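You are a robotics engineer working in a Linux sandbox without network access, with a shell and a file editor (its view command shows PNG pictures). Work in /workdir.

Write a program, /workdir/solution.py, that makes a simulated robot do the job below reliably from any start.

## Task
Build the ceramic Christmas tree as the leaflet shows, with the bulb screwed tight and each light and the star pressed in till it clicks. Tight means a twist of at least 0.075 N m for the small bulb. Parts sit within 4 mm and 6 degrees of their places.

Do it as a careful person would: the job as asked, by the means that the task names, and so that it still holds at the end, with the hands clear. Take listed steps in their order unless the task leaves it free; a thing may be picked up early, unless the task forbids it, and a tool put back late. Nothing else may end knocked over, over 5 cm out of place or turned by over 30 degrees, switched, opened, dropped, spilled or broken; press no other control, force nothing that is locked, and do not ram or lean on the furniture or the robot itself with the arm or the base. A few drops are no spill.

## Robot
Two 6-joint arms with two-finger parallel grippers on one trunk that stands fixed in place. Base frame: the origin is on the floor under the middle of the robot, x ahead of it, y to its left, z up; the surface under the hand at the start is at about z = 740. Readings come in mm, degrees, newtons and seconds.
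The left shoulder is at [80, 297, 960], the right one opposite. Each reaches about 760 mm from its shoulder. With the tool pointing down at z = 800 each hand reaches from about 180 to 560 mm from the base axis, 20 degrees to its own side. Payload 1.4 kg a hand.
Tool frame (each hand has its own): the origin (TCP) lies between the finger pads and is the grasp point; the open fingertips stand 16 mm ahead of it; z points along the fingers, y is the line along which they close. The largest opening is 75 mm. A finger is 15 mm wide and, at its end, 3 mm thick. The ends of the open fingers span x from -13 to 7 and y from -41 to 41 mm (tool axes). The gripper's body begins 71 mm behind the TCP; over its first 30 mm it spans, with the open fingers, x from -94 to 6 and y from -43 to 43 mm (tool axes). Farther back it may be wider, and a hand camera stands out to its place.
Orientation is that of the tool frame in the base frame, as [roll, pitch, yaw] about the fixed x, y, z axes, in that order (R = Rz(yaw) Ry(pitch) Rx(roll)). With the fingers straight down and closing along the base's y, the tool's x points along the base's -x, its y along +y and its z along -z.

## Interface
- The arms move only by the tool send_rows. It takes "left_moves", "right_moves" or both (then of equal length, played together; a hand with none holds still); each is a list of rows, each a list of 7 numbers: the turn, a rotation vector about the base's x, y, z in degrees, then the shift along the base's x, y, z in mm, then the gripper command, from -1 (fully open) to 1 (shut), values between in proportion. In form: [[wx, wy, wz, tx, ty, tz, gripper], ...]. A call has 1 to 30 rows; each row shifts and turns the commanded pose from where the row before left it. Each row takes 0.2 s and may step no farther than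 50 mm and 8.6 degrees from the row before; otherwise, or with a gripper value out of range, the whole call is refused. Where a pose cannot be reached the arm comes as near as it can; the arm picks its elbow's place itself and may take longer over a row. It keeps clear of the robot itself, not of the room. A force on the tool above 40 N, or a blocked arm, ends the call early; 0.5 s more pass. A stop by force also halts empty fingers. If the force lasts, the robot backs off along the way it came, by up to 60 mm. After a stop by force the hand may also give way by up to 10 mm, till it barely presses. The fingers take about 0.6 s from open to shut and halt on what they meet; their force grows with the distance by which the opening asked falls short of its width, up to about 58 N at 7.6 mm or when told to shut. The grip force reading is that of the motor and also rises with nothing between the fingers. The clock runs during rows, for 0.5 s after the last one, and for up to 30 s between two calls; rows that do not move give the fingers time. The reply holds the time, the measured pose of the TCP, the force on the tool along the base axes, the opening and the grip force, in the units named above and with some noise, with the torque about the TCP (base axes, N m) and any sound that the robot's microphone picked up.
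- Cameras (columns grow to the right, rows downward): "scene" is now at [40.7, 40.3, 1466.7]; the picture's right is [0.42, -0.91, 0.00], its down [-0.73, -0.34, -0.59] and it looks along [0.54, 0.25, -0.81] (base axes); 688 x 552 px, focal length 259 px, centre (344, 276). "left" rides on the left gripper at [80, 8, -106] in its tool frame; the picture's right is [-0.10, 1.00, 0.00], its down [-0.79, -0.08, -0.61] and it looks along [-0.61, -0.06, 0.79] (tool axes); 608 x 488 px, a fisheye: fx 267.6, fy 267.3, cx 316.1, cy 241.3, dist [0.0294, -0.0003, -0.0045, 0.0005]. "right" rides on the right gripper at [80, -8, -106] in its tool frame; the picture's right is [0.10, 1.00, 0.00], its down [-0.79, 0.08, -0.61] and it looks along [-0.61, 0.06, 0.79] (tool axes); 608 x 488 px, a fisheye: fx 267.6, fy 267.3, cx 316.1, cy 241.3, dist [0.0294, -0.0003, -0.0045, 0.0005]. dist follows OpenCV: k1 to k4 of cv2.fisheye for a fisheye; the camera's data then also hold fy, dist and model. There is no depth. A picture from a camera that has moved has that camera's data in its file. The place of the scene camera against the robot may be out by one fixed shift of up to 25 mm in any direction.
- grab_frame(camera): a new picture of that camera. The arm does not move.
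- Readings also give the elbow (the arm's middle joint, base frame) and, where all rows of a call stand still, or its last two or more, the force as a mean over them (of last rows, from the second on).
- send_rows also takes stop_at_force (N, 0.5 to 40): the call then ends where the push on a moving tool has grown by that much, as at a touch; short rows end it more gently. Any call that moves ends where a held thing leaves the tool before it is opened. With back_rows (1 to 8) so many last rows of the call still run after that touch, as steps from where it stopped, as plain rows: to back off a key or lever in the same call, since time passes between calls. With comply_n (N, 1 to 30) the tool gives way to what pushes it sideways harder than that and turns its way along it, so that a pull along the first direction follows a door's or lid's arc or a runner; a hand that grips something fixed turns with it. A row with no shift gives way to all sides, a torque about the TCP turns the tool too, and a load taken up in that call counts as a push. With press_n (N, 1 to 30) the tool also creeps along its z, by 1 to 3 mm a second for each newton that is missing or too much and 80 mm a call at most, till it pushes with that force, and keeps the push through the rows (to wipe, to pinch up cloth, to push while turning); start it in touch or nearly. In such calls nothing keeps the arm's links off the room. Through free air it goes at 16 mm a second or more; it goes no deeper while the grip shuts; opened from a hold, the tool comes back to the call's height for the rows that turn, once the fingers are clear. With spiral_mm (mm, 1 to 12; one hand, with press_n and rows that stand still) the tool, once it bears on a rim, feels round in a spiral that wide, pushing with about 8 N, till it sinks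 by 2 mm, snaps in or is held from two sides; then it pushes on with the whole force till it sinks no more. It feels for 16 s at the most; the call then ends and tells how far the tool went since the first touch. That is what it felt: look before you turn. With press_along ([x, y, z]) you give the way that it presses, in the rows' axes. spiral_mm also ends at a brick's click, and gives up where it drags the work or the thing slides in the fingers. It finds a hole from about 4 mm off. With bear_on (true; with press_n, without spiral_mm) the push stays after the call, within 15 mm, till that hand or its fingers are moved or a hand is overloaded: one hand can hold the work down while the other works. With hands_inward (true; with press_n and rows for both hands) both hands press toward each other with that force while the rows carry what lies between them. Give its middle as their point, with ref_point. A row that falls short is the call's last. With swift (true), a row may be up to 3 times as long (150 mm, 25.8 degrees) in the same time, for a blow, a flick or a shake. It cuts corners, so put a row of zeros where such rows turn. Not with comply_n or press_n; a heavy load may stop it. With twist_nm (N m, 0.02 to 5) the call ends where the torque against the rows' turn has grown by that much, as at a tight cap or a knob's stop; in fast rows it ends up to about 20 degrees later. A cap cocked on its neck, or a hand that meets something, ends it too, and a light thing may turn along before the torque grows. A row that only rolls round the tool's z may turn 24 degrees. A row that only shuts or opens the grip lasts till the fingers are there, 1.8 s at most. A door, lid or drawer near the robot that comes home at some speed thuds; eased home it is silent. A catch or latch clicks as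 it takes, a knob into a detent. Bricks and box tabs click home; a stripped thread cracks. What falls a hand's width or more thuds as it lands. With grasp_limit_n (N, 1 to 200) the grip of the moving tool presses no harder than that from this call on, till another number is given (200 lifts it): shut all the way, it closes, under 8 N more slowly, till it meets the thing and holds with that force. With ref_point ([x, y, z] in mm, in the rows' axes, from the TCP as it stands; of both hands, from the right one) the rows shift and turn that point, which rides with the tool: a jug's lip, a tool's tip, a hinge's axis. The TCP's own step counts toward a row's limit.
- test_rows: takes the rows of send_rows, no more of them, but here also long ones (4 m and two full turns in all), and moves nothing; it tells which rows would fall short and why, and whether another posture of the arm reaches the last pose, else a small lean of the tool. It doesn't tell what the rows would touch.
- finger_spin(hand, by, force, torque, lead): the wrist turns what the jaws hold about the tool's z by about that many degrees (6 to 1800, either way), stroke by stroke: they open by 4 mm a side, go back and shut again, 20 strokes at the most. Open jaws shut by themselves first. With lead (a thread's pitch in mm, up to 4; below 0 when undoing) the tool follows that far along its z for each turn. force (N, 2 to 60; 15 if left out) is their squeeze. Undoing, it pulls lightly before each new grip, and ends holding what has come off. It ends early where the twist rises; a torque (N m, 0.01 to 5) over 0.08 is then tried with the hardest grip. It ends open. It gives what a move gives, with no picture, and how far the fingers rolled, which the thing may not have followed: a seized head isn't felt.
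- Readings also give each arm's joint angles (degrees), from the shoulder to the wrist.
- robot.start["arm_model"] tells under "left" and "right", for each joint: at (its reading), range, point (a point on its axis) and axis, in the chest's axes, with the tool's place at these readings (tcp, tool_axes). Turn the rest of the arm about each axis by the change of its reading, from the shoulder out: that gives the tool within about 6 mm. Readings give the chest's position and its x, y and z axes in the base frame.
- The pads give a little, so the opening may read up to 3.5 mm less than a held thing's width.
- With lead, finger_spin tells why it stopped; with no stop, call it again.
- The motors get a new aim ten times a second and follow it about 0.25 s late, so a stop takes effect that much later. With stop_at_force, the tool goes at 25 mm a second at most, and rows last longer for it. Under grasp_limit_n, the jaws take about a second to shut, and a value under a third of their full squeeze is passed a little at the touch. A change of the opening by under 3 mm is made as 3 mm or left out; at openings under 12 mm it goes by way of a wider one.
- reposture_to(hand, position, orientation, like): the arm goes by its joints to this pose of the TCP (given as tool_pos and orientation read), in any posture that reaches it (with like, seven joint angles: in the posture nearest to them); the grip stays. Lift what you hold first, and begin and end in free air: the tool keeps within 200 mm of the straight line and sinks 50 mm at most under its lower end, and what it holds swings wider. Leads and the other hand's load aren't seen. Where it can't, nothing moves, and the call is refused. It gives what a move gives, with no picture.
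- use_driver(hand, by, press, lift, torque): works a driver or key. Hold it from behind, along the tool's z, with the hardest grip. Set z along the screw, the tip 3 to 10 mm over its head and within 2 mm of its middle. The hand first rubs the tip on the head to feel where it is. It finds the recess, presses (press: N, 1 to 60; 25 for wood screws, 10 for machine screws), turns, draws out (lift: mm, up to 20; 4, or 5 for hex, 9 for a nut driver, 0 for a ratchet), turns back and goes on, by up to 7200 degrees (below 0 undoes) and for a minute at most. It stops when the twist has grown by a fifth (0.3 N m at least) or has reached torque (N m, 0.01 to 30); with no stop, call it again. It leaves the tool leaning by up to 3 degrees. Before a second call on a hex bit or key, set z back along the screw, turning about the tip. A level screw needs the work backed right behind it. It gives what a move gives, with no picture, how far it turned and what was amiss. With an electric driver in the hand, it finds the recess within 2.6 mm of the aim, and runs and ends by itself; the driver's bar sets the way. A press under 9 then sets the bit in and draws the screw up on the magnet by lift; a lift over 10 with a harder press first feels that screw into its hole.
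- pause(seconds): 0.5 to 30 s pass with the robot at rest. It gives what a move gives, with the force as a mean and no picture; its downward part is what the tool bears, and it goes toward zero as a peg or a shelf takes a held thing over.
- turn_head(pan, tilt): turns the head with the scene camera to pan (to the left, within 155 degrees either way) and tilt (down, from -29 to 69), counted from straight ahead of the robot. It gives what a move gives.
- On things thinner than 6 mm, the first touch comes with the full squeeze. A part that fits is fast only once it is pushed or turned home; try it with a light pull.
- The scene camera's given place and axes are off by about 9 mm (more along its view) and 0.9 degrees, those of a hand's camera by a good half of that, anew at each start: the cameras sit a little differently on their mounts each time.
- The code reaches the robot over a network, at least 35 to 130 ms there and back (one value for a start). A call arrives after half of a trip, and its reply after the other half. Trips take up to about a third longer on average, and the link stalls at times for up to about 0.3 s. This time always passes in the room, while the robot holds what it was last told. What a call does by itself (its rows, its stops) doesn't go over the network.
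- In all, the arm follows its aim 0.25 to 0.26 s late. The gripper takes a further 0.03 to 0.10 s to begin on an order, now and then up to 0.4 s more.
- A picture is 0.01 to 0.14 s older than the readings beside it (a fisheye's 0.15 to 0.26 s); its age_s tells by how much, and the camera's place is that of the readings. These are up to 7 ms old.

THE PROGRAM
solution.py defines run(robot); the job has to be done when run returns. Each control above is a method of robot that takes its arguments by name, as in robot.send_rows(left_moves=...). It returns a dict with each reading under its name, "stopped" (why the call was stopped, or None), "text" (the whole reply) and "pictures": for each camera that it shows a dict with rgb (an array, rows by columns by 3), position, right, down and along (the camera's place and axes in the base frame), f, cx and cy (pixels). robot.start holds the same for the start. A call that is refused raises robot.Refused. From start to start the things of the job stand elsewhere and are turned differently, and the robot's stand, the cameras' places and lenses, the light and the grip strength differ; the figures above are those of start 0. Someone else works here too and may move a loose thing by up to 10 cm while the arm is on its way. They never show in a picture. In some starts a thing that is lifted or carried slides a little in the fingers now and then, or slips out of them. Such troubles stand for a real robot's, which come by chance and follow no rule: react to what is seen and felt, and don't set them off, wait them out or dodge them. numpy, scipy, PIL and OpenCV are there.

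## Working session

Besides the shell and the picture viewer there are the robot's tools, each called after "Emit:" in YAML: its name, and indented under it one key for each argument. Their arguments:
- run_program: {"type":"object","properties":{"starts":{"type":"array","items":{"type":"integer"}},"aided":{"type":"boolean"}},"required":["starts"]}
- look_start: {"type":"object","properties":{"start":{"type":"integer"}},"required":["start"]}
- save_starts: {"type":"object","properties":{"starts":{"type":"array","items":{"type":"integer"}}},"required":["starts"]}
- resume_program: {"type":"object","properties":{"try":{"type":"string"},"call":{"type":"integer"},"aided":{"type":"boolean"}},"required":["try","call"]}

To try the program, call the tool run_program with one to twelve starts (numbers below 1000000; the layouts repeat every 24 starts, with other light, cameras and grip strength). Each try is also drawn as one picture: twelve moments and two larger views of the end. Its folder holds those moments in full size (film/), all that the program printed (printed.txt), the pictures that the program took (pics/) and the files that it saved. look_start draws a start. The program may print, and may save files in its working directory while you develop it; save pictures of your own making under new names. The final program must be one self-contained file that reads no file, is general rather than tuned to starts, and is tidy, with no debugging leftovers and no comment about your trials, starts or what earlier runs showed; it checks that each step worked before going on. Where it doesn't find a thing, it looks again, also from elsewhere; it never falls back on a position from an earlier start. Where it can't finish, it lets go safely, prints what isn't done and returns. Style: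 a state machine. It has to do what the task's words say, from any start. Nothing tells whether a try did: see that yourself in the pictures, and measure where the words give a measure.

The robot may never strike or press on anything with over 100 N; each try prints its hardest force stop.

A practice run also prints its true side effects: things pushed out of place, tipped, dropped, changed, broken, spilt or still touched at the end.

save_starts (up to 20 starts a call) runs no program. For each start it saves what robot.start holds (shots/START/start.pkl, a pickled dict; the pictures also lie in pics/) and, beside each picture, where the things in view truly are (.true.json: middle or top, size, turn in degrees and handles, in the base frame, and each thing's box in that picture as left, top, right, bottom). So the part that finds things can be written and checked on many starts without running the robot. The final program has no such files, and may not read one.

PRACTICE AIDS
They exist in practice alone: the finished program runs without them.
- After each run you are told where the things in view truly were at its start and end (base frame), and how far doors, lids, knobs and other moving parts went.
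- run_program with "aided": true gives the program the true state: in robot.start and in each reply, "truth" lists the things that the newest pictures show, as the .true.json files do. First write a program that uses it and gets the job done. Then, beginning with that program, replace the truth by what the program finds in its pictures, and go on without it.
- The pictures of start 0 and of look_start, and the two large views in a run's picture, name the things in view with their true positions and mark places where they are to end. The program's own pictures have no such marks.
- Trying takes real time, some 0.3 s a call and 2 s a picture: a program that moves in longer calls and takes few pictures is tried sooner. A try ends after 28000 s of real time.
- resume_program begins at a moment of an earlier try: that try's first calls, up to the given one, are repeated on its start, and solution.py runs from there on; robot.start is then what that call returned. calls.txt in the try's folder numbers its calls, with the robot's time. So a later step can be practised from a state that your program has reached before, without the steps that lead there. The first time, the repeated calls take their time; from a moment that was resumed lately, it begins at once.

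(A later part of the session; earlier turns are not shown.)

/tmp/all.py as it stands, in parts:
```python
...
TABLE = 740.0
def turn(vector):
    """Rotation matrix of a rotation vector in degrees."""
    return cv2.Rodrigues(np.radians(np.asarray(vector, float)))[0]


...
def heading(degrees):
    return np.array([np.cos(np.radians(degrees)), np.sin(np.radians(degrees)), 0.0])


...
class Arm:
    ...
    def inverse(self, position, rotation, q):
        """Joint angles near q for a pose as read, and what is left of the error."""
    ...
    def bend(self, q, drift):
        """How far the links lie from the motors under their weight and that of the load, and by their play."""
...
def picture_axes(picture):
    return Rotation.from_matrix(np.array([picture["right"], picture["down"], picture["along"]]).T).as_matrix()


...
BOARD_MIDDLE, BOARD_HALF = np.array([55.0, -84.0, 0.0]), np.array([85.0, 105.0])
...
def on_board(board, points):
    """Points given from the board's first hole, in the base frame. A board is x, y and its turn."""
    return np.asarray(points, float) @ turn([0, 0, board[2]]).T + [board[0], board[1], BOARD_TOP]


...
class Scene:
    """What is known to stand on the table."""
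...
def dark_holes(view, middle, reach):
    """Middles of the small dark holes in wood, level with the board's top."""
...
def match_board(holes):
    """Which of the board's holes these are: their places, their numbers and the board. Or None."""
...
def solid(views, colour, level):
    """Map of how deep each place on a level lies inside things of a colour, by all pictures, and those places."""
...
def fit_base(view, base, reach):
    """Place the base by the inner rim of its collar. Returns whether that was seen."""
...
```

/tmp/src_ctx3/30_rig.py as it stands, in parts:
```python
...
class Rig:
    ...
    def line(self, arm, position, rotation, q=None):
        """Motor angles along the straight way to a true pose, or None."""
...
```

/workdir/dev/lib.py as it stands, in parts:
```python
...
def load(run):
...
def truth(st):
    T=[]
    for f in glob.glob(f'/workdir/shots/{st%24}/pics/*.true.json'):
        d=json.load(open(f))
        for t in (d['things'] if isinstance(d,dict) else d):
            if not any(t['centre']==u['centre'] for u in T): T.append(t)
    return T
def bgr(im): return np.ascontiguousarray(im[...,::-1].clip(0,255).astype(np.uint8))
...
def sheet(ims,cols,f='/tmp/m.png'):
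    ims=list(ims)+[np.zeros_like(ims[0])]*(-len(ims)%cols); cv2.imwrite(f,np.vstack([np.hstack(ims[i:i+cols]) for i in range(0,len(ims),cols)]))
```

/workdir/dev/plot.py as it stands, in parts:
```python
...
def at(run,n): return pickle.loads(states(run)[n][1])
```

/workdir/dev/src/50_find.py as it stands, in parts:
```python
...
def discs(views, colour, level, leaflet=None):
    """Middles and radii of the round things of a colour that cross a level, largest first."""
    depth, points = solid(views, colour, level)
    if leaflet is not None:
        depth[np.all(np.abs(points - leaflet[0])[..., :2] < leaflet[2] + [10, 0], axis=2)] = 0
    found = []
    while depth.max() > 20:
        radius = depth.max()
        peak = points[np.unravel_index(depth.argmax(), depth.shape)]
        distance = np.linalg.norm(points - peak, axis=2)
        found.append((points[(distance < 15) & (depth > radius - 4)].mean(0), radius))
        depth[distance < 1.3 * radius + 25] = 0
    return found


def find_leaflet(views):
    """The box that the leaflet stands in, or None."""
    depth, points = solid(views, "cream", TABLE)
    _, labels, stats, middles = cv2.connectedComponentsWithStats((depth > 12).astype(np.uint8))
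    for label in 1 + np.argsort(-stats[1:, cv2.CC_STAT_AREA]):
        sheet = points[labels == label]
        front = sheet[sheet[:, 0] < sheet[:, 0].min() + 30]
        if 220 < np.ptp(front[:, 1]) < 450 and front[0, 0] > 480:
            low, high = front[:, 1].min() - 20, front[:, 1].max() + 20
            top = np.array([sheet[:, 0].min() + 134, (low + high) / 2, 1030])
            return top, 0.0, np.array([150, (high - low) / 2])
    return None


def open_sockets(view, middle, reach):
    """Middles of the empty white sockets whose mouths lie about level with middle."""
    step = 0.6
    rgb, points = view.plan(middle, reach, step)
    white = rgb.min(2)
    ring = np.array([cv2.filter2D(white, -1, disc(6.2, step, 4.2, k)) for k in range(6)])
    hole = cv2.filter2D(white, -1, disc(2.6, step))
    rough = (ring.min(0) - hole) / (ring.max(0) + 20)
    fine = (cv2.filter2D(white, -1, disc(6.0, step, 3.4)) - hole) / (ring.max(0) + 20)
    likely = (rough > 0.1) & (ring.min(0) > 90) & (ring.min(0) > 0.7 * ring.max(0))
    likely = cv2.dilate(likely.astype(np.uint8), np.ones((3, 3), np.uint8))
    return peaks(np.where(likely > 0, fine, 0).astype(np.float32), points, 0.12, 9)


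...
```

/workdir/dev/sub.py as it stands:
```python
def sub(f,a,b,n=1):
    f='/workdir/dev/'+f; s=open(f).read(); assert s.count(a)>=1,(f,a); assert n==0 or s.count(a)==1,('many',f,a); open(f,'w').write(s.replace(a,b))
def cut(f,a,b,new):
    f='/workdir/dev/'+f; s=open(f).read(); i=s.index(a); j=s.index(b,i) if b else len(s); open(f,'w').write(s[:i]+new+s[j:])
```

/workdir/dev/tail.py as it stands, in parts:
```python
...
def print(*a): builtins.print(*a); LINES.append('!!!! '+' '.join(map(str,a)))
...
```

```bash
cd /workdir/dev; cat lib.py plot.py t_p.py; ls ../runs | tail -20; ls ../runs/040* | head -40; nproc; free -g
```

```text
import glob,pickle,json,os,sys
exec(compile(''.join(open(f).read() for f in sorted(glob.glob('/workdir/dev/src/*.py'))),'/tmp/all.py','exec'))
open('/tmp/all.py','w').write(''.join(open(f).read() for f in sorted(glob.glob('/workdir/dev/src/*.py'))))
np.set_printoptions(precision=2,suppress=True,linewidth=170)
CAL0={'left':[-0.22,0.84,-0.24,-3.9,-0.55,-0.45,0.97,0.64,0.39,-0.63,-0.07,-0.81,-16.36,1.22,0.88,0.07,-1.37],'right':[0.41,0.12,0.08,-1.53,1.58,-1.09,2.38,-1.28,-10.33,-0.41,-0.26,1.34,-7.46,2.03,-1.23,0.03,-1.17]}
def start(i): return pickle.load(open(f'/workdir/shots/{i}/start.pkl','rb'))
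def picture(f):
    d=json.load(open(f[:-4]+'.json')); d['rgb']=cv2.imread(f)[...,::-1].copy(); return d
def arm0(name,st=0,cal=None):
    A=Arm(name,start(st)); A.calibration=np.array((cal or CAL0)[name]); return A
def views(run,cal=None,st=0):
    """View for every hand picture of an XRig run, with its log entry"""
    log=[e for e in pickle.load(open(f'/workdir/runs/{run}/log.pkl','rb')) if 'pic' in e]
    fs=[f for f in sorted(glob.glob(f'/workdir/runs/{run}/pics/*.png')) if not os.path.basename(f).startswith('000')]
    fs=fs[len(fs)-len(log):]; out={}; A={n:arm0(n,st,cal) for n in('left','right')}
    for f,e in zip(fs,log):
        if e['pic']=='scene': continue
        a=A[e['pic']]; k=int(e['pic']=='right'); a.q=e['q'][k]; a.drift=e['drift'][k]
        v=View(picture(f),a); v.e=e; v.f=f; out[os.path.basename(f)[:-4]]=v
    return out
def loose_view(f,a):
    p=picture(f); Rt=picture_axes(p)@a.lens_axes.T; at=np.array(p['position'])-Rt@a.lens_at
    a.q=a.inverse(at,Rt,a.home)[0]; a.drift=np.zeros(6); v=View(p,a); v.f=f; return v
def loose_views(run,cal=None,st=0):
    A={n:arm0(n,st,cal) for n in('left','right')}
    for n in A: View(start(st)['pictures'][n],A[n])
    return {os.path.basename(f)[:-4]:loose_view(f,A[f[:-4].split('_')[-1]]) for f in sorted(glob.glob(f'/workdir/runs/{run}/pics/*.png')) if 'scene' not in f}
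import types,io
_m=sys.modules.setdefault('sol',types.ModuleType('sol'))
for _c in (Builder,Rig,Arm,Scene,Tier,Piece,View,Obstacles,Hands,Planner,Grasp,Push): setattr(_m,_c.__name__,_c); _c.__module__='sol'
def load(run):
    d=sorted(glob.glob(f'/workdir/runs/{run}*'),key=len)[0]; L=pickle.load(open(d+'/log.pkl','rb')); b=pickle.loads(L['states']['end'][1])
    fs=[f for f in sorted(glob.glob(d+'/pics/*.png'),key=lambda f:int(os.path.basename(f).split('_')[0])) if 'scene' not in f and not os.path.basename(f).startswith('000')]
    fs=fs[len(fs)-len(L['views']):]
    class Lazy:
        def __len__(s): return len(fs)
        def __getitem__(s,i):
            if isinstance(i,slice): return [s[k] for k in range(len(fs))[i]]
            e=L['views'][i]; a=getattr(b,e['arm']); v=View(picture(fs[i]),a); v.bent=e['bent']; v.place(); v.e=e; v.f=fs[i]; v.n=e['n']; return v
        def at(s,n): return s[[e['n'] for e in L['views']].index(n)]
        entries=L['views']
    return b,Lazy(),L['states']
def truth(st):
    T=[]
    for f in glob.glob(f'/workdir/shots/{st%24}/pics/*.true.json'):
        d=json.load(open(f))
        for t in (d['things'] if isinstance(d,dict) else d):
            if not any(t['centre']==u['centre'] for u in T): T.append(t)
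    return T
def bgr(im): return np.ascontiguousarray(im[...,::-1].clip(0,255).astype(np.uint8))
def zoom(v,at,half=45,s=8,shapes=(),flip=True):
    c=v.project(at).astype(int); im=bgr(v.rgb); im=cv2.copyMakeBorder(im,100,100,100,100,0)
    im=cv2.resize(im[c[1]+100-half:c[1]+100+half,c[0]+100-half:c[0]+100+half],None,fx=s,fy=s,interpolation=cv2.INTER_CUBIC)
    for k,(sh,o,ax) in enumerate(shapes):
        for p in v.project(outline(v,sh,o,ax)[0]): cv2.circle(im,tuple(((p-c+half+.5)*s).astype(int)),1,[(255,0,255),(0,255,255),(255,255,0),(0,255,0)][k%4],-1)
    return np.ascontiguousarray(im[::-1,::-1]) if flip else im
def sheet(ims,cols,f='/tmp/m.png'):
    ims=list(ims)+[np.zeros_like(ims[0])]*(-len(ims)%cols); cv2.imwrite(f,np.vstack([np.hstack(ims[i:i+cols]) for i in range(0,len(ims),cols)]))
from lib import *
def why(arm,pose,gap,ob,rise=45):
    p,R=pose; h=arm.hand(p+4*UP,R,gap); h[2*len(FINGER):,3]+=6; low=arm.solve(p,R,spare=4); high=None if low is None else arm.solve(p+rise*UP,R,low,spare=4)
    return round(ob.room(h),1), low is not None, high is not None and (round(ob.room(arm.body(high,gap))),round(ob.room(arm.body(low)[-6:])))
def plot(sc,site=None,k=.45,title=''):
    im=np.full((int(750*k),int(1400*k),3),230,np.uint8); f=lambda p:(int((950-p[1])*k),int((900-p[0])*k))
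    for t in [sc.base,*sc.tiers]:
        if t.foot is not None: cv2.circle(im,f(t.foot),int((t.ring+(7 if t.count else -6))*k),(0,120,0) if t.count else (120,120,120),2)
    if site is not None: cv2.circle(im,f(site),int(96*k),(255,0,255),1)
    for top,yaw,half in sc.obstacles().boxes: cv2.polylines(im,[np.array([f(top+turn([0,0,yaw])@[half[0]*i,half[1]*j,0]) for i,j in((1,1),(1,-1),(-1,-1),(-1,1))])],True,(0,80,160))
    for i,p in enumerate(sc.pieces):
        c=dict(red=(0,0,255),yellow=(0,190,220),blue=(255,0,0),bulb=(90,90,90),star=(0,140,255))[p.kind]
        cv2.line(im,f(p.foot),f(p.foot+p.length*p.axes[:,2]),c,4); cv2.circle(im,f(p.foot),2,(0,0,0),-1); cv2.putText(im,str(i),f(p.middle+[-25,-10,0]),0,.35,(0,0,0))
    cv2.putText(im,title,(5,15),0,.5,(0,0,0)); return im
def states(run):
    d=sorted(glob.glob(f'/workdir/runs/{run}*'),key=len)[0]; return pickle.load(open(d+'/log.pkl','rb'))['states']
def at(run,n): return pickle.loads(states(run)[n][1])
from lib import *
import time
for run in sys.argv[1:] or ('026_start0','027_start2','027_start15','027_start22','027_start1'):
    b,V,S=load(run); sc=Scene(); vs=V[:]
    mid=on_board(b.scene.board,BOARD_MIDDLE); cv=[v for v in vs if v.e['state']=='calibrate']; sv=[v for v in vs if v.e['state']=='survey']
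    fn=f'/tmp/scene_{run}.pkl'
    if not os.path.exists(fn):
        for a in b.rig.arms: a.calibration=np.zeros(17); a.push=None
        for v in vs: v.place()
        c=Calibration(b.rig.arms,[v for i,v in enumerate(cv) if i%10],{a:mid for a in b.rig.arms}); sc.board=c.board
        for v in vs: v.place()
        c.use_lights(vs,gather([l for v in vs for l in lights_in(v,sc)])); sc.board=c.board
        take_stock(sc,sv)
        for p in sc.pieces: p.view=None
        pickle.dump((sc,b.left,b.right),open(fn,'wb'))
    sc,L,R=pickle.load(open(fn,'rb')); P=Planner(sc,L,R); t=time.time()
    site,station=P.site(); print(run,len(sc.pieces),'base',sc.base.foot,'site',site-sc.base.foot,round(station),round(station-bearing(R.foot-site)),len(P.in_the_way(site)),'%.1fs'%(time.time()-t))
    out=[]
    for p in sc.pieces:
        n=COLOURS.index(p.kind)+1 if p.kind in COLOURS else 3*(p.kind=='star'); later=[x.at(site,3) for x in sc.tiers[:n]]; ob=sc.obstacles(p).plus(things=later); t=time.time()
        g=P.for_setting(p,ob)
        if g: out.append('%s%s:set%d/%d'%(p.kind[:2],'^'*(not p.lying),g.pitch,g.gap)); continue
        m=any(P.for_moving(p,ob,True)); d=P.detour(p,later)
        out.append('%s%s:%s%s(%.0fs)'%(p.kind[:2],'^'*(not p.lying),'' if m else 'PRE ',d and '%s%d/%d/%d/%d>%d'%(d[0].arm.name[0],wrap(d[0].yaw-p.yaw,180),d[0].pitch,d[0].gap,d[0].slide,d[1].middle[2]),time.time()-t))
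    print('  ',*out)
    for x in sc.tiers:
        c=P.for_carrying(x,np.r_[site[:2],x.seat],station+110); print('  ',x.name,x.foot,c and (round(c[0].yaw),c[0].pitch,round(c[1]-station-110)),end=';'); x.foot=np.r_[site[:2],x.seat]; x.stacked=True
    print()
032_start0
033_start0
034_start0
035_start0
036_start0
037_start0
038_start0
039_start0
040_start121
040_start122
040_start123
040_start124
040_start125
040_start126
040_start127
040_start128
040_start129
040_start130
040_start131
040_start132
../runs/040_start121:
calls.txt
film
film.png
log.pkl
log.txt
pics
printed.txt
solution.py

../runs/040_start122:
calls.txt
film
film.png
log.pkl
log.txt
pics
printed.txt
solution.py

../runs/040_start123:
calls.txt
film
film.png
log.pkl
log.txt
pics
printed.txt
solution.py

../runs/040_start124:
calls.txt
film
film.png
log.pkl
log.txt
pics
printed.txt
solution.py

2
               total        used        free      shared  buff/cache   available
Mem:               3           0           3           0           0           3
Swap:              0           0           0
```

```bash
cd /workdir/dev; cat > t.py <<'E'
from plot import *
ims=[]
for st in range(121,133):
    b,V,S=load(f'040_start{st}')
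    e=[i for i,x in enumerate(V.entries) if x['state']=='calibrate']
    vs=V[e[-10]:e[-1]+1]
    d,p=solid(vs,'cream',TABLE)
    im=np.dstack([np.clip(d*8+(d>0)*60,0,255)]*3).astype(np.uint8)[::-1,::-1].copy()
    T=[t for t in truth(st) if 'leaf' in t['name'] or 'base' in t['name']]
    print(st,[(t['name'][:8],t['centre'],t['size'],t['yaw']) for t in T])
    cv2.putText(im,str(st),(5,15),0,.5,(0,255,255)); ims.append(im[50:250])
sheet(ims,4)
E
python3 t.py
```

```text
121 [('tree bas', [463.0, 249.0, 763.0], [144.0, 144.0, 47.0], -85.0)]
122 [('tree bas', [592.0, 217.0, 763.0], [144.0, 144.0, 47.0], -156.0)]
123 [('tree bas', [482.0, 148.0, 763.0], [144.0, 144.0, 47.0], -90.0)]
124 [('tree bas', [491.0, 341.0, 763.0], [144.0, 144.0, 47.0], 29.0)]
125 [('tree bas', [450.0, 200.0, 763.0], [144.0, 144.0, 47.0], -90.0)]
126 [('tree bas', [500.0, 250.0, 763.0], [144.0, 144.0, 47.0], -90.0)]
127 [('tree bas', [451.0, 162.0, 763.0], [144.0, 144.0, 47.0], -44.0)]
128 [('tree bas', [572.0, 138.0, 763.0], [144.0, 144.0, 47.0], 90.0)]
129 [('tree bas', [494.0, 106.0, 763.0], [144.0, 144.0, 47.0], 90.0)]
130 [('tree bas', [398.0, 202.0, 763.0], [144.0, 144.0, 47.0], 2.0)]
131 [('tree bas', [412.0, 139.0, 763.0], [144.0, 144.0, 47.0], -168.0)]
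132 [('tree bas', [539.0, 193.0, 763.0], [144.0, 144.0, 47.0], 165.0)]
```

View /tmp/m.png

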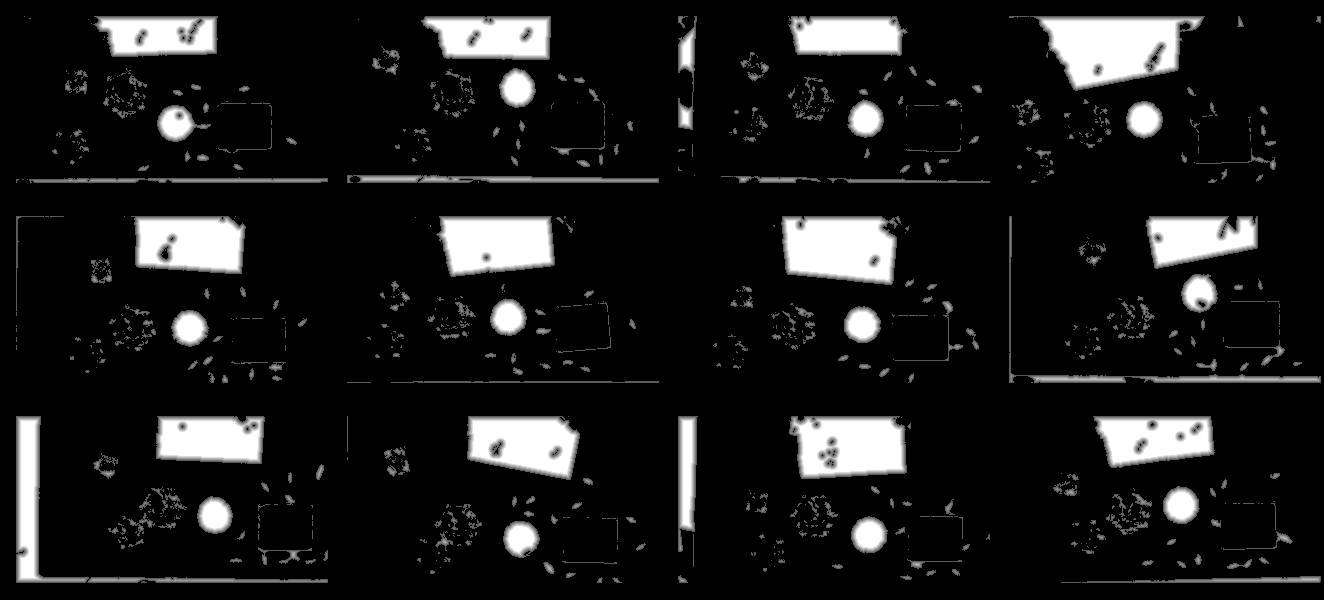

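```bash
cd /workdir/dev; cat > t.py <<'E'
from sub import *
cut('src/50_find.py','def find_leaflet','def open_sockets','''def find_leaflet(views):
    """The box that the leaflet stands in, from the straight front edge of the largest stretch of paper. Or None."""
    depth, points = solid(views, "cream", TABLE)
    _, labels, stats, _ = cv2.connectedComponentsWithStats((depth > 12).astype(np.uint8))
    for label in 1 + np.argsort(-stats[1:, cv2.CC_STAT_AREA]):
        columns = np.nonzero((labels == label).any(0))[0]
        front = points[(labels == label).argmax(0)[columns], columns]
        lines = [(yaw, np.abs((front - point) @ heading(yaw)) < 5) for yaw in range(-24, 25) for point in front[::8]]
        yaw, near = max(lines, key=lambda line: line[1].sum())
        along = front[near] @ heading(yaw + 90)
        if near.sum() > 45 and front[near, 0].mean() > 480:
            middle = (front[near] @ heading(yaw)).mean() + 134, (along.min() + along.max()) / 2, 1030
            return turn([0, 0, yaw]) @ middle, yaw, np.array([150, np.ptp(along) / 2 + 20])
    return None


''')
sub('src/50_find.py','''        depth[np.all(np.abs(points - leaflet[0])[..., :2] < leaflet[2] + [10, 0], axis=2)] = 0
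''','''        local = (points - leaflet[0]) @ turn([0, 0, leaflet[1]])
        depth[(local[..., 0] > -leaflet[2][0] - 10) & (np.abs(local[..., 1]) < leaflet[2][1] + 100)] = 0
''')
E
python3 t.py; cat > t.py <<'E'
from plot import *
ims=[]
for st in range(121,133):
    b,V,S=load(f'040_start{st}')
    e=[i for i,x in enumerate(V.entries) if x['state']=='calibrate']
    vs=V[e[-10]:e[-1]+1]
    L=find_leaflet(vs); print(st,L,[(m,round(r)) for m,r in discs(vs,'cream',758,L)],[(m[:2],round(r)) for m,r in discs(vs,'green',762,L)])
E
python3 t.py
```

```text
121 (array([ 887.33,  310.29, 1030.  ]), 1, array([150.  , 220.04])) [(array([462.86, 259.43, 758.  ]), 70)] [(array([570., 456.]), 74), (array([369.33, 664.67]), 53), (array([618. , 644.8]), 34)]
122 (array([ 872.61,  299.69, 1030.  ]), -1, array([150.  , 222.04])) [(array([600., 213., 758.]), 69)] [(array([572., 470.]), 73), (array([379.56, 619.11]), 51), (array([697.14, 720.57]), 34)]
123 (array([ 889.41,  216.  , 1030.  ]), 0, array([150., 220.])) [(array([481.5, 145. , 758. ]), 67), (array([720., 852., 758.]), 48), (array([493.14, 858.29, 758.  ]), 40), (array([806.86, 842.29, 758.  ]), 38)] [(array([555., 360.]), 74), (array([457.14, 605.71]), 55), (array([673. , 580.5]), 34)]
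124 (array([ 782.57,  457.38, 1030.  ]), 11, array([150.  , 223.96])) [(array([460.  , 339.33, 758.  ]), 56), (array([876., 844., 758.]), 24)] [(array([454. , 572.5]), 73), (array([301., 769.]), 53), (array([500., 810.]), 34)]
125 (array([ 825.95,  198.63, 1030.  ]), -4, array([150.  , 220.35])) [(array([444.8, 201.6, 758. ]), 67), (array([871., 869., 758.]), 28), (array([878., 720., 758.]), 21)] [(array([439.2, 426. ]), 73), (array([337.33, 598.67]), 52), (array([660. , 550.8]), 32)]
126 (array([ 822.55,  291.93, 1030.  ]), 6, array([150.  , 219.21])) [(array([482.91, 241.45, 758.  ]), 61)] [(array([482., 468.]), 73), (array([385.33, 723.11]), 52), (array([558. , 688.8]), 33)]
127 (array([ 789.87,  238.56, 1030.  ]), -6, array([150.  , 225.18])) [(array([458.29, 156.57, 758.  ]), 67)] [(array([447., 431.]), 74), (array([345.2, 677.6]), 53), (array([559., 632.]), 36)]
128 (array([ 871.54,  135.57, 1030.  ]), 11, array([150.  , 218.07])) [(array([582.29, 136.  , 758.  ]), 67)] [(array([480.44, 404.89]), 73), (array([387. , 587.5]), 52), (array([735.43, 557.14]), 34)]
129 (array([ 862.18,  119.07, 1030.  ]), -3, array([150.  , 218.25])) [(array([494. , 100.4, 758. ]), 67), (array([610.18, 838.55, 758.  ]), 60), (array([718., 840., 758.]), 60), (array([822., 840., 758.]), 60), (array([290., 844., 758.]), 56), (array([416., 842., 758.]), 56), (array([508., 868., 758.]), 32)] [(array([519.33, 311.33]), 75), (array([424.67, 443.33]), 54), (array([682.5, 531. ]), 34)]
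130 (array([ 825.36,  180.08, 1030.  ]), -12, array([150.  , 219.62])) [(array([403.67, 206.67, 758.  ]), 64)] [(array([453.5, 447. ]), 73), (array([334.4, 543.2]), 54), (array([692.44, 686.67]), 33)]
131 (array([ 803.95,  203.02, 1030.  ]), 3, array([150.  , 220.25])) [(array([419.43, 132.  , 758.  ]), 66), (array([836., 848., 758.]), 52), (array([644.89, 850.22, 758.  ]), 48), (array([734., 850., 758.]), 48), (array([494., 856., 758.]), 44), (array([383.64, 877.45, 758.  ]), 23)] [(array([487.43, 349.14]), 73), (array([342.22, 525.33]), 52), (array([536.5, 572.5]), 34)]
132 (array([ 862.62,  304.36, 1030.  ]), 8, array([150.  , 219.97])) [(array([533.33, 207.11, 758.  ]), 67)] [(array([503.33, 412.67]), 74), (array([406.86, 576.57]), 53), (array([609., 655.]), 35)]
```

```bash
cd /workdir/dev; cat > t.py <<'E'
from plot import *
for st in (124,126,130,121):
    b,V,S=load(f'040_start{st}')
    e=[i for i,x in enumerate(V.entries) if x['state']=='calibrate']
    vs=V[e[-10]:e[-1]+1]
    print(st,'cal L',b.left.calibration,'\n R',b.right.calibration)
    print([(t['name'][:8],t['centre'][:2]) for t in truth(st) if 'tier' in t['name'] or 'base' in t['name'] or 'board' in t['name']], on_board(b.scene.board,BOARD_MIDDLE))
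    T=[t for t in truth(st) if 'base' in t['name']][0]
    for v in vs:
        base=Scene().base; base.foot=np.r_[T['centre'][:2],740.]; base.foot[0]-=10
        ok=fit_base(v,base,30) and fit_base(v,base,3)
        print('  ',v.n,v.arm.name,v.bent.round(),ok,base.foot[:2],round(np.linalg.norm(v.at-base.foot)))
E
python3 t.py
```

```text
124 cal L [-1.88  0.63  0.34  4.01 -1.3  -1.53 -3.51  3.96  9.81 -0.34  0.06 -0.19  4.85  1.08 -3.6  -0.11 -1.32] 
 R [ 1.48 -0.6   0.6  -2.6  -0.75 -0.79 -8.55 -0.65  5.74 -0.55 -0.75  0.22 -5.   -0.91 -0.01 -0.11 -0.5 ]
[('tree bas', [491.0, 341.0]), ('large tr', [476.0, 560.0]), ('middle t', [326.0, 769.0]), ('small tr', [525.0, 795.0])] [394.96  35.72 758.4 ]
   50 right [ 10.  -1. 110.  64.  91.   1.] True [473.85 350.65] 736
   52 right [45. 26. 78. 69. 90.  1.] True [477.1  353.53] 580
   54 right [28. 61. 23. 74. 91.  1.] True [466.86 348.27] 516
   56 right [ 5. 33. 72. 53. 91.  1.] False [481. 341.] 665
   59 left [ 18.  -2. 109.  60.  91.   4.] True [475.5 353.1] 406
   61 left [-28.   8.  99.  60.  92.   3.] True [477.   354.42] 390
   63 left [-50.  49.  37.  80.  92.   3.] False [481. 341.] 447
   65 left [-32.  45.  57.  39.  92.   3.] False [481. 341.] 314
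   67 left [-15.  38.  63.  51.  92.   4.] False [481. 341.] 277
   69 left [11. 31. 73. 47. 92.  4.] False [481. 341.] 284
126 cal L [-0.03  0.44  0.08  4.01  0.07  0.38  3.79  2.6  -0.84  0.37 -0.22 -0.11  2.36 -2.33 -5.54 -0.03 -0.98] 
 R [ 1.29 -0.25  0.27  2.09  3.66 -2.05 -7.11 -3.13  7.81  0.07 -0.51 -0.35 -2.39  2.33 -2.96  0.12 -0.63]
[('tree bas', [500.0, 250.0]), ('large tr', [498.0, 471.0]), ('middle t', [396.0, 727.0]), ('small tr', [577.0, 694.0])] [445.29 -44.97 758.4 ]
   51 right [ 10.  -2. 109.  61.  87.   5.] True [482.3  246.84] 653
   53 right [45. 25. 77. 66. 86.  3.] True [484.7 246.9] 506
   55 right [28. 59. 26. 68. 86.  3.] True [492.   256.62] 439
   57 right [ 5. 32. 74. 48. 87.  3.] False [490. 250.] 585
   60 left [ 14.   1. 108.  58.  90.   1.] True [482.66 247.74] 396
   62 left [-31.  11.  97.  59.  91.  -0.] True [484.7 249. ] 424
   64 left [-53.  54.  30.  82.  91.  -0.] False [490. 250.] 510
   66 left [-35.  50.  51.  41.  90.  -0.] False [490. 250.] 386
   68 left [-17.  42.  58.  52.  91.   0.] False [490. 250.] 317
   70 left [ 8. 36. 68. 49. 90.  0.] True [485.34 247.57] 268
130 cal L [ 0.55  0.27  0.4  -1.31 -0.86 -2.14 -4.36 -0.35  5.67 -0.48 -0.05 -0.17 -2.5   0.27  0.14  0.29 -1.22] 
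 R [-1.07 -0.35  1.21  1.78  0.24  4.02 -3.62  3.63 -0.16 -0.21 -0.3  -0.17  2.56 -0.39 -1.27 -0.08 -0.93]
[('tree bas', [398.0, 202.0]), ('large tr', [449.0, 450.0]), ('middle t', [334.0, 543.0]), ('small tr', [676.0, 687.0])] [395.46 -78.62 758.4 ]
   51 right [ 11.  -0. 110.  59.  89.  -4.] True [396.36 195.11] 583
   53 right [47. 26. 78. 64. 89. -3.] True [399.5  196.76] 441
   55 right [30. 59. 26. 67. 90. -4.] True [400.66 199.1 ] 397
   57 right [ 7. 33. 73. 47. 90. -4.] False [388. 202.] 540
   60 left [ 14.   0. 109.  63.  90.   3.] True [397.3  198.06] 355
   62 left [-31.   9.  98.  64.  92.   4.] True [397.5  198.76] 406
   64 left [-53.  50.  39.  84.  92.   3.] False [388. 202.] 513
   66 left [-35.  47.  56.  44.  92.   3.] False [388. 202.] 423
   68 left [-18.  40.  61.  56.  91.   3.] False [388. 202.] 342
   70 left [ 7. 33. 72. 52. 91.  3.] False [388. 202.] 269
121 cal L [ 0.63  0.1   1.05 -1.3   2.89  0.35 14.15  4.62 -8.71 -0.22 -0.3  -1.75 -1.47  2.16  0.27 -0.09 -1.02] 
 R [-0.45 -0.13  0.41 -0.25 -3.6   2.72  0.69  0.67 -2.37 -0.48 -0.95 -0.    1.54 -2.1  -0.94 -0.53 -0.85]
[('tree bas', [463.0, 249.0]), ('large tr', [575.0, 447.0]), ('middle t', [379.0, 657.0]), ('small tr', [622.0, 638.0])] [449.63 -17.63 758.4 ]
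   52 right [ 11.   0. 110.  61.  93.  -1.] True [458.94 253.56] 651
   54 right [47. 27. 76. 67. 93. -2.] True [462.38 255.43] 503
   56 right [30. 35. 77. 34. 93. -2.] True [462.84 254.64] 436
   58 right [ 7. 35. 70. 50. 93. -2.] False [453. 249.] 579
   61 left [ 16.   4. 106.  61.  87.   2.] True [460.64 256.5 ] 386
   63 left [-30.  14.  95.  63.  88.   2.] True [460.84 256.74] 408
   65 left [-52.  30.  74.  57.  88.   1.] False [453. 249.] 465
   67 left [-34.  55.  41.  50.  88.   0.] False [453. 249.] 384
   69 left [-17.  46.  51.  59.  88.   1.] False [453. 249.] 313
   71 left [ 8. 39. 63. 54. 88.  0.] False [453. 249.] 263
```

```bash
cd /workdir/runs; sed -n 48,58p 040_start126/calls.txt | cut -c1-250; ls 040_start126/pics | sed -n 55,70p; for s in 122 125 127 132 131; do echo "--- $s"; grep -n -B6 -A3 '!!!!' 040_start$s/log.txt | cut -c1-220 | head -70; done
```

```text
48 111.3 s send_rows
49 123.8 s send_rows
50 123.9 s grab_frame
51 126.4 s send_rows
52 126.4 s grab_frame
53 129.3 s send_rows
54 129.4 s grab_frame
55 132.1 s send_rows
56 132.1 s grab_frame
57 136.2 s send_rows
58 139.3 s send_rows
076_left.json
076_left.png
078_left.json
078_left.png
080_left.json
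080_left.png
083_left.json
083_left.png
085_left.json
085_left.png
087_left.json
087_left.png
101_right.json
101_right.png
103_right.json
103_right.png
--- 122
64- 135   lift r gap 20.5 F [ 1.1  0.1 -1.8]
65- 136   jaws l 75 -> 74.7 (0 N) F [-0.2  0.1  0.1]
66- 138   again base True [496.4 161.4 783. ] d [  6.5 -15.    0. ] yaw -6.2 0.0 [([482.0, 171.0, 768.0], -163.0, 5, [738.0, 797.0])]
67- 141   offset miss [ -1.9   5.2 -11.4] mouth [492.8 167.2 790.5]  g [-3.6  5.8  3.5] 0.97 | g [-1.1 -1.3  1.1] 0.53 | g [ 0.  -0.3 -1.2] 0.96 | g [ 2.3  1.8 -0.3] 1.00
68- 142   descend r at [484.  160.5 829.2] err [ 0.1 -0.4 -0.9] F [-0.4 -0.1  1.2]
69- 144   offset FAILED ['g [-2.6  5.3  8.4] 0.35', 'g [ 1.1 -2.7  8.5] 0.61', 'g [0.  0.  0.1] 0.98', 'g [ 2.1  2.4 -2.4] 1.00']
70:!!!! set_bulb: the bulb and its place are not seen well enough
71- 144 == recover t None real 473
72- 145   lift r gap 20.5 F [ 0.  -0.2 -0.8]
73:!!!! recover: there is no place to lay the bulb
74- 145 == recover t 323.2 real 475
75- 146   lift r gap 20.5 F [ 0.3  0.  -1. ]
76:!!!! recover: there is no place to lay the bulb
77- 146 == recover t 324.5 real 476
78- 147   lift r gap 20.5 F [-0.5 -0.7 -0.8]
79:!!!! recover: there is no place to lay the bulb
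80- 147 == recover t 325.9 real 478
81- 147 end recover real 478 {'send_rows': (106, 284), 'grab_frame': (41, 75)}
--- 125
47- 124   descend r at [439.3 192.  824.3] err [-0.5  0.8  0. ] F [ 0.5 -0.1  0.7]
48- 126   offset miss [ 1.1  0.8 -4.2] mouth [442.2 198.4 786.6]  g [-1.4  0.8 -0.5] 0.97 | g [ 1.8 -2.   7.4] 0.63 | g [-0.1 -0.  -0.4] 0.98 | g [-2.5  1.2 -9. ] 0.94
49- 127   descend r at [438.3 193.3 824.1] err [ 0.5 -0.1 -1.4] F [-0.3 -1.2  1.8]
50- 129   offset miss [ 0.7  1.4 -2.8] mouth [441.4 198.8 786.6]  g [-0.7  0.5  0. ] 1.00 | g [ 2.2 -1.5  7.4] 0.70 | g [ 0.1 -0.   0.2] 0.95 | g [-2.1  1.  -7.3] 0.75
51- 130   descend r at [437.5 193.8 823.9] err [ 0.8 -1.7  0.2] F [1.  0.2 1.2]
52- 132   offset FAILED ['g [ 0.8 -0.4  0.3] 0.97', 'g [ 0.3  0.7 -0.4] 0.43', 'g [-0.  -0.  -0.2] 0.98', 'g [-0.6  0.3 -2. ] 0.91']
53:!!!! set_bulb: the bulb and its place are not seen well enough
54- 132 == recover t None real 418
55- 133   lift r gap 20.4 F [ 0.8  0.1 -1.2]
56:!!!! recover: there is no place to lay the bulb
57- 133 == recover t 286.3 real 420
58- 134   lift r gap 20.4 F [ 0.1  0.2 -0.7]
59:!!!! recover: there is no place to lay the bulb
60- 134 == recover t 287.7 real 421
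61- 135   lift r gap 20.4 F [-0.6 -0.3 -1.4]
62:!!!! recover: there is no place to lay the bulb
63- 135 == recover t 289.1 real 423
64- 135 end recover real 423 {'send_rows': (88, 227), 'grab_frame': (47, 90)}
--- 127
48- 124   lift r gap 20.5 F [ 0.  -0.2 -0.4]
49- 125   jaws l 75 -> 75.0 (0 N) F [ 0.8 -0.9  1.3]
50- 127   again base True [456.1 155.5 783. ] d [-0.5 -2.9  0. ] yaw 0.0 0.0 [([451.0, 162.0, 763.0], -44.0, 0, [740.0, 787.0])]
51- 130   offset miss [  1.3   0.5 -18.8] mouth [455.5 155.  784.7]  g [-0.5 -0.5 -2.3] 1.00 | g [0.1 0.  0.1] 0.52 | g [ 0.6 -0.6 -0.5] 1.00 | g [-0.3 -0.1 -0.6] 1.00
52- 131   descend r at [449.7 149.6 823.3] err [-0.7 -3.  -2. ] F [0.3 0.1 1.2]
53- 133   offset FAILED ['g [ 6.6 -2.8  9.4] 0.42', 'g [ 3.  -1.6  9.2] 0.79', 'g [-0.1  0.  -0.1] 0.95', 'g [1.9 1.  2.1] 0.88']
54:!!!! set_bulb: the bulb and its place are not seen well enough
55- 133 == recover t None real 454
56- 134   lift r gap 20.5 F [-0.1  0.8 -1.6]
57:!!!! recover: there is no place to lay the bulb
58- 134 == recover t 311.2 real 456
59- 135   lift r gap 20.5 F [-0.6  0.  -1. ]
60:!!!! recover: there is no place to lay the bulb
61- 135 == recover t 312.5 real 458
62- 136   lift r gap 20.5 F [ 0.   1.  -1.4]
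63:!!!! recover: there is no place to lay the bulb
64- 136 == recover t 313.8 real 460
65- 136 end recover real 460 {'send_rows': (96, 272), 'grab_frame': (40, 76)}
--- 132
1-   0 == calibrate t 0.0 real 0
2-   1   jaws l 75 -> 74.9 (0 N) F [-0.5  0.4  0.3]
3-   3   jaws r 75 -> 74.9 (0 N) F [0.8 0.4 0.4]
4-  70 == choose t 152.3 real 262
5-  70 == plan t 152.3 real 262
6:!!!! plan: there is no place for the tree that both arms reach
7-  70 == recover t 152.3 real 263
8-  71   jaws r 75 -> 74.9 (0 N) F [0.4 0.  0.4]
9-  73   jaws l 75 -> 74.9 (0 N) F [-0.7  0.2 -0.5]
--
46- 138   jaws l 0 -> 39.0 (14 N) F [-0.2  0.8  3.3]
47- 139   lift l gap 39.0 F [-0.4  0.  -1.4]
48- 142   descend l at [450.    0.2 776.5] err [-1.   0.2  1. ] F [ 0.3 -0.2  1.1]
49- 143   jaws l 56 -> 56.3 (0 N) F [-0.6  1.2 -0.2]
50- 144  take yellow light [587.9  81.3 745.9] left -143 -10 28.7
51- 146   again yellow light True [599.6  66.  745.9] d [ 11.7 -15.3   0. ] yaw -143.1 0.2 [([588.0, 67.0, 746.0], -144.0, 90, [740.0, 752.0])]
52:!!!! clear: the yellow light lies elsewhere
53- 146 == choose t None real 431
54- 146 == plan t None real 431
55- 146 == clear t None real 432
--
124- 231    TEXT fingers rolled: 0.0 | strokes: 0 | stopped: the jaws are shut, and hold nothing
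125- 232    TEXT fingers rolled: 0.0 | strokes: 0 | stopped: the jaws are shut, and hold nothing
126- 233    TEXT fingers rolled: 0.0 | strokes: 0 | stopped: the jaws are shut, and hold nothing
127- 234    TEXT fingers rolled: 0.0 | strokes: 0 | stopped: the jaws are shut, and hold nothing
128- 235   jaws l 50 -> 49.9 (0 N) F [-2.   0.   1.2]
129- 238   reset l [-0.   0.  -0.3  0.2  0.5 -0.4]
130:!!!! tighten: the bulb does not come tight
131- 238 == recover t 586.2 real 723
132- 239   jaws r 75 -> 74.9 (0 N) F [-0.3 -0.4 -1.1]
133- 241   jaws l 75 -> 74.9 (0 N) F [ 0.   1.1 -1.1]
134- 244   reset r [ 0.   0.4 -0.2 -0.3 -0.3  0.4]
135- 246   reset l [ 0.  -0.1  0.  -0.5  0.1 -0.1]
136- 246 == survey t 594.5 real 730
137- 268 == choose t 630.4 real 779
138- 268 == plan t 630.4 real 779
139:!!!! plan: there is no place for the tree that both arms reach
140- 268 == recover t 630.4 real 780
141- 269   jaws r 75 -> 74.9 (0 N) F [-0.2 -0.5 -0.3]
142- 271   jaws l 75 -> 74.9 (0 N) F [ 0.9 -0.5  0.5]
--
149- 298  take yellow light [585.4  80.3 745.9] left -144 -10 28.7
150- 301   again yellow light True [589.1  78.  745.9] d [ 3.8 -2.3  0. ] yaw -143.0 0.5 [([588.0, 67.0, 746.0], -144.0, 90, [740.0, 752.0])]
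151- 302   jaws l 28.7 -> 28.8 (0 N) F [ 2.2 -1.7  0.2]
152- 303   descend l at [586.9  76.3 757.1] err [-0.3  4.3 -0.5] F [-2.1  1.2  0. ]
153- 304   jaws l 0 -> 10.6 (52 N) F [-2.   1.3  0.1]
154- 304   lift FAILED 
155:!!!! clear: a pose lies out of the left arm's reach
156- 304 == recover t 700.9 real 859
157- 305   jaws r 75 -> 74.9 (0 N) F [0.8 0.5 0.4]
158- 307   lift l gap 10.6 F [ 1.7 -0.8 -0.7]
159:!!!! recover: there is no place to lay the yellow light
160- 307 == recover t 704.5 real 863
161- 307 end recover real 863 {'send_rows': (205, 462), 'grab_frame': (87, 143), 'reposture_to': (7, 4), 'finger_spin': (8, 126)}
--- 131
54- 133    TEXT fingers rolled: 0.0 | strokes: 0 | stopped: the jaws are shut, and hold nothing
55- 134    TEXT fingers rolled: 0.0 | strokes: 0 | stopped: the jaws are shut, and hold nothing
56- 135    TEXT fingers rolled: 0.0 | strokes: 0 | stopped: the jaws are shut, and hold nothing
57- 136    TEXT fingers rolled: 0.0 | strokes: 0 | stopped: the jaws are shut, and hold nothing
58- 137   jaws l 50 -> 49.8 (0 N) F [-0.4 -0.1  0.4]
59- 140   reset l [-0.3  0.  -0.3 -0.  -0.5 -0.4]
60:!!!! tighten: the bulb does not come tight
61- 140 == recover t 413.2 real 570
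62- 141   jaws r 75 -> 75.0 (0 N) F [-1.8  1.3 -0.7]
63- 143   jaws l 75 -> 74.8 (0 N) F [ 0.6 -0.9  0.5]
```

```bash
cd /workdir/dev; sed -n 44,60p ../runs/040_start132/log.txt | cut -c1-200; sed -n 143,150p ../runs/040_start132/calls.txt; cat > t.py <<'E'
from plot import *
for st,ns in ((132,(146,301)),(124,(54,52)),(126,(55,53)),(130,(55,))):
    b,V,S=load(f'040_start{st}')
    for n in ns:
        v=V.at(n); a=v.arm
        holes=dark_holes(v,on_board(b.scene.board,BOARD_MIDDLE),170); m=match_board(holes) if len(holes)>9 else None
        d=json.load(open(v.f[:-4]+'.json')); print(st,n,v.bent,d.get('age_s'),len(holes), m and m[2]-b.scene.board)
        Rt=picture_axes(d)@a.lens_axes.T; at_=np.array(d['position'])-Rt@a.lens_at
        q,e=a.inverse(at_,Rt,v.bent); print('    from picture',q+a.bend(q,0),e)
E
python3 t.py
```

```text
 136   again blue light True [345.9  33.2 745.9] d [-0.3  1.1  0. ] yaw 89.4 0.5 []
 137   descend l at [345.1  33.2 757.1] err [-1.8  1.6 -0.5] F [-1.5  1.6  2.3]
 138   jaws l 0 -> 39.0 (14 N) F [-0.2  0.8  3.3]
 139   lift l gap 39.0 F [-0.4  0.  -1.4]
 142   descend l at [450.    0.2 776.5] err [-1.   0.2  1. ] F [ 0.3 -0.2  1.1]
 143   jaws l 56 -> 56.3 (0 N) F [-0.6  1.2 -0.2]
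 144  take yellow light [587.9  81.3 745.9] left -143 -10 28.7
 146   again yellow light True [599.6  66.  745.9] d [ 11.7 -15.3   0. ] yaw -143.1 0.2 [([588.0, 67.0, 746.0], -144.0, 90, [740.0, 752.0])]
!!!! clear: the yellow light lies elsewhere
 146 == choose t None real 431
 146 == plan t None real 431
 146 == clear t None real 432
 146  take red light [ 653.9 -167.8  745.9] right 17 35 56.0
 148   again red light True [ 650.9 -167.9  745.9] d [-3.  -0.1  0. ] yaw -74.8 -1.4 [([649.0, -184.0, 746.0], -76.0, 90, [740.0, 752.0])]
 149   jaws r 56 -> 56.0 (0 N) F [-3.4 -1.5 -0.2]
 150   descend r at [ 646.8 -169.1  756.7] err [-1.2 -1.   0.8] F [-0.1 -0.6  0.6]
 151   jaws r 0 -> 39.0 (14 N) F [-0.5  0.2  0.6]
143 301.2 s send_rows
144 302.6 s send_rows
145 305.6 s send_rows
146 305.6 s grab_frame
147 311.9 s send_rows
148 311.9 s grab_frame
149 313.0 s send_rows
150 315.6 s send_rowsTraceback (most recent call last):
  File "/workdir/dev/t.py", line 5, in <module>
    v=V.at(n); a=v.arm
  File "/workdir/dev/lib.py", line 40, in at
    def at(s,n): return s[[e['n'] for e in L['views']].index(n)]
                          ~~~~~~~~~~~~~~~~~~~~~~~~~~~~~~~~~~^^^
ValueError: 146 is not in list
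```

```bash
cd /workdir/dev; sed -i 's/(146,301)/(147,302)/' t.py; python3 t.py; cat > t2.py <<'E'
from plot import *
b,V,S=load('040_start132'); sheet([bgr(V.at(n).rgb) for n in (147,302)],2)
E
python3 t2.py
```

```text
132 147 [  31.49   81.4    14.46   76.82   99.29 -113.22] 0.258 8 None
    from picture [  31.52   78.1    21.23   73.4    99.4  -113.2 ] 0.0018647769907702307
132 302 [  31.33   79.36   19.78   75.36   99.69 -113.17] 0.258 2 None
    from picture [  31.49   76.93   25.02   72.6    99.79 -113.16] 0.0032595351903576784
124 54 [27.7  60.55 23.18 74.35 90.84  1.03] 0.207 4 None
    from picture [27.6  59.99 24.33 73.79 90.92  1.08] 0.007749728859420424
124 52 [45.43 25.6  77.51 69.39 90.36  0.52] 0.18 16 [-0.08  0.17 -0.09]
    from picture [45.46 25.5  77.71 69.32 90.27  0.41] 0.005952148235048212
126 55 [27.68 59.   26.45 68.48 86.42  3.17] 0.181 6 None
    from picture [27.58 58.42 27.63 67.9  86.47  3.07] 0.00328685059985263
126 53 [45.4  25.19 77.23 65.75 86.3   3.44] 0.192 15 [ 0.05 -1.44  0.04]
    from picture [45.43 25.09 77.36 65.74 86.2   3.33] 0.009077557106093467
130 55 [29.75 59.44 26.41 67.04 89.66 -3.79] 0.185 0 None
    from picture [29.65 58.57 28.3  66.05 89.74 -3.89] 0.0037117233412959777
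```

View /tmp/m.png

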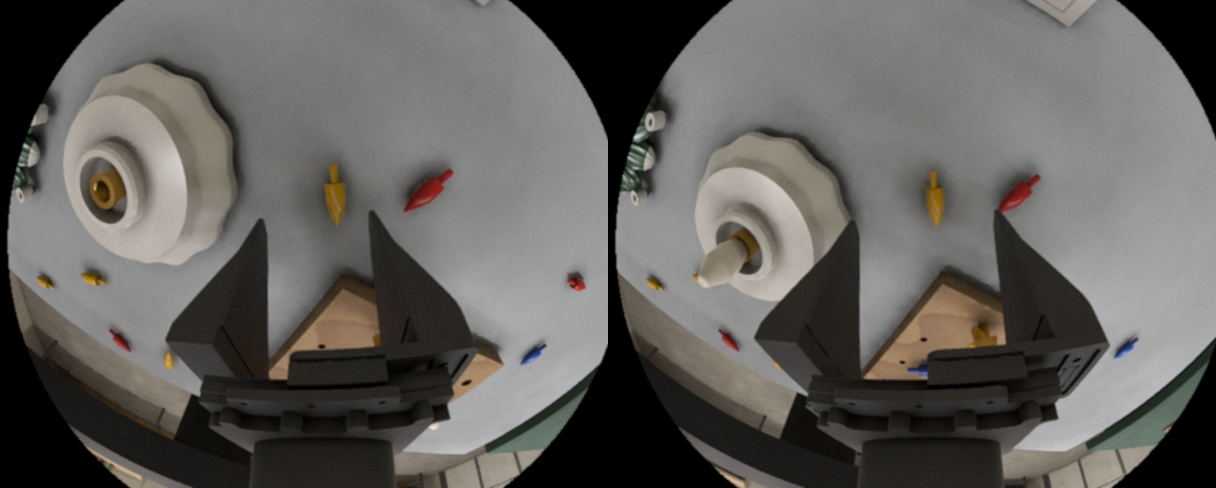

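```bash
cd /workdir/runs; grep -h ' stand ' 040_start*/log.txt 03[0-9]*/log.txt| cut -c1-100 | sort -u | head -50; grep -n 'stand' 040_start122/log.txt; for s in 131 132 121; do echo "--- $s"; grep -A16 -m1 '== tighten' 040_start$s/log.txt | cut -c1-330; done
```

```text
 103   stand [468.2 100.3 740. ] high 0.5
 114   stand [448.7 208.6 740. ] high 0.0
 115   stand [489.8 176.4 740. ] high 5.6
 115   stand [494.6 170.  740. ] high 0.1
 132   stand [393.5 245.7 740. ] high 0.7
 168   stand [484.2 180.8 740. ] high 2.9
 229   stand [467.2 196.2 775. ] high -0.9
 232   stand [447.9 212.3 740. ] high 1.2
 355   stand [469.2 195.5 832.3] high -0.3
 444   stand [472.1 195.2 884.3] high -0.5
45: 115   stand [489.8 176.4 740. ] high 5.6
--- 131
 121 == tighten t 278.6 real 442
 124   jaws l 50 -> 49.5 (0 N) F [-0.2  0.7  0.7]
 126   again base True [414.7 129.3 783. ] d [ 1.6 -2.4  0. ] yaw 0.0 0.0 [([411.0, 138.0, 763.0], -168.0, 0, [740.0, 787.0])]
 127   descend l at [414.7 129.3 820. ] err [ 0.6 -0.7  0.6] F [0.1 0.2 0.5]
 128   jaws l 0 -> 20.8 (16 N) F [0.9 0.  2.2]
 129    TEXT fingers rolled: 720.0 | strokes: 6
 130    TEXT fingers rolled: 290.0 | strokes: 3 | stopped: the grip shut on nothing
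 131    TEXT fingers rolled: 102.0 | strokes: 2 | stopped: the grip shut on nothing
 132    TEXT fingers rolled: 0.0 | strokes: 0 | stopped: the jaws are shut, and hold nothing
 133    TEXT fingers rolled: 0.0 | strokes: 0 | stopped: the jaws are shut, and hold nothing
 134    TEXT fingers rolled: 0.0 | strokes: 0 | stopped: the jaws are shut, and hold nothing
 135    TEXT fingers rolled: 0.0 | strokes: 0 | stopped: the jaws are shut, and hold nothing
 136    TEXT fingers rolled: 0.0 | strokes: 0 | stopped: the jaws are shut, and hold nothing
 137   jaws l 50 -> 49.8 (0 N) F [-0.4 -0.1  0.4]
 140   reset l [-0.3  0.  -0.3 -0.  -0.5 -0.4]
!!!! tighten: the bulb does not come tight
 140 == recover t 413.2 real 570
--- 132
 219 == tighten t 427.2 real 577
 222   jaws l 50 -> 49.6 (0 N) F [-1.3 -1.1 -0.1]
 224   again base True [484.4 180.9 783. ] d [ 2.3 -0.8  0. ] yaw -4.1 0.0 [([492.0, 168.0, 763.0], 160.0, 0, [740.0, 787.0])]
 225   descend l at [484.4 180.9 820. ] err [-0.8  0.6  0. ] F [ 0.4  0.3 -0.9]
 226   jaws l 0 -> 20.8 (14 N) F [ 1.8 -0.1  2.8]
 227    TEXT fingers rolled: 720.0 | strokes: 6
 228    TEXT fingers rolled: 484.0 | strokes: 6 | stopped: the grip shut on nothing
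 229    TEXT fingers rolled: 0.0 | strokes: 0 | stopped: the jaws are shut, and hold nothing
 230    TEXT fingers rolled: 0.0 | strokes: 0 | stopped: the jaws are shut, and hold nothing
 231    TEXT fingers rolled: 0.0 | strokes: 0 | stopped: the jaws are shut, and hold nothing
 232    TEXT fingers rolled: 0.0 | strokes: 0 | stopped: the jaws are shut, and hold nothing
 233    TEXT fingers rolled: 0.0 | strokes: 0 | stopped: the jaws are shut, and hold nothing
 234    TEXT fingers rolled: 0.0 | strokes: 0 | stopped: the jaws are shut, and hold nothing
 235   jaws l 50 -> 49.9 (0 N) F [-2.   0.   1.2]
 238   reset l [-0.   0.  -0.3  0.2  0.5 -0.4]
!!!! tighten: the bulb does not come tight
 238 == recover t 586.2 real 723
--- 121
 158 == tighten t 332.8 real 475
 161   jaws l 50 -> 49.4 (0 N) F [0.2 1.5 1.2]
 163   again base True [448.6 207.1 783. ] d [ 4.7 -2.9  0. ] yaw -6.9 0.0 [([451.0, 199.0, 763.0], -92.0, 0, [740.0, 787.0])]
 164   descend l at [448.6 207.1 820. ] err [-0.5  0.8 -1.1] F [ 0.   0.  -0.3]
 165   jaws l 0 -> 20.8 (15 N) F [-0.4  0.3 -0.1]
 166    TEXT fingers rolled: 720.0 | strokes: 6
 167    TEXT fingers rolled: 348.0 | strokes: 5 | stopped: the twist at the wrist rose to the torque asked for
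 168    TEXT fingers rolled: 210.0 | strokes: 4 | stopped: the twist at the wrist rose to the torque asked for
 169    TEXT fingers rolled: 23.0 | strokes: 2 | stopped: the twist at the wrist rose to the torque asked for
 170   jaws l 50 -> 49.7 (0 N) F [-0.9  0.5  0.7]
 173   reset l [ 0.   0.1 -0.1 -0.5 -0.   0.4]
 173 == choose t 537.2 real 650
 173 == stack t 537.2 real 650
 173 end stack real 650 {'send_rows': (119, 296), 'grab_frame': (49, 90), 'finger_spin': (4, 154), 'reposture_to': (1, 0)}
```

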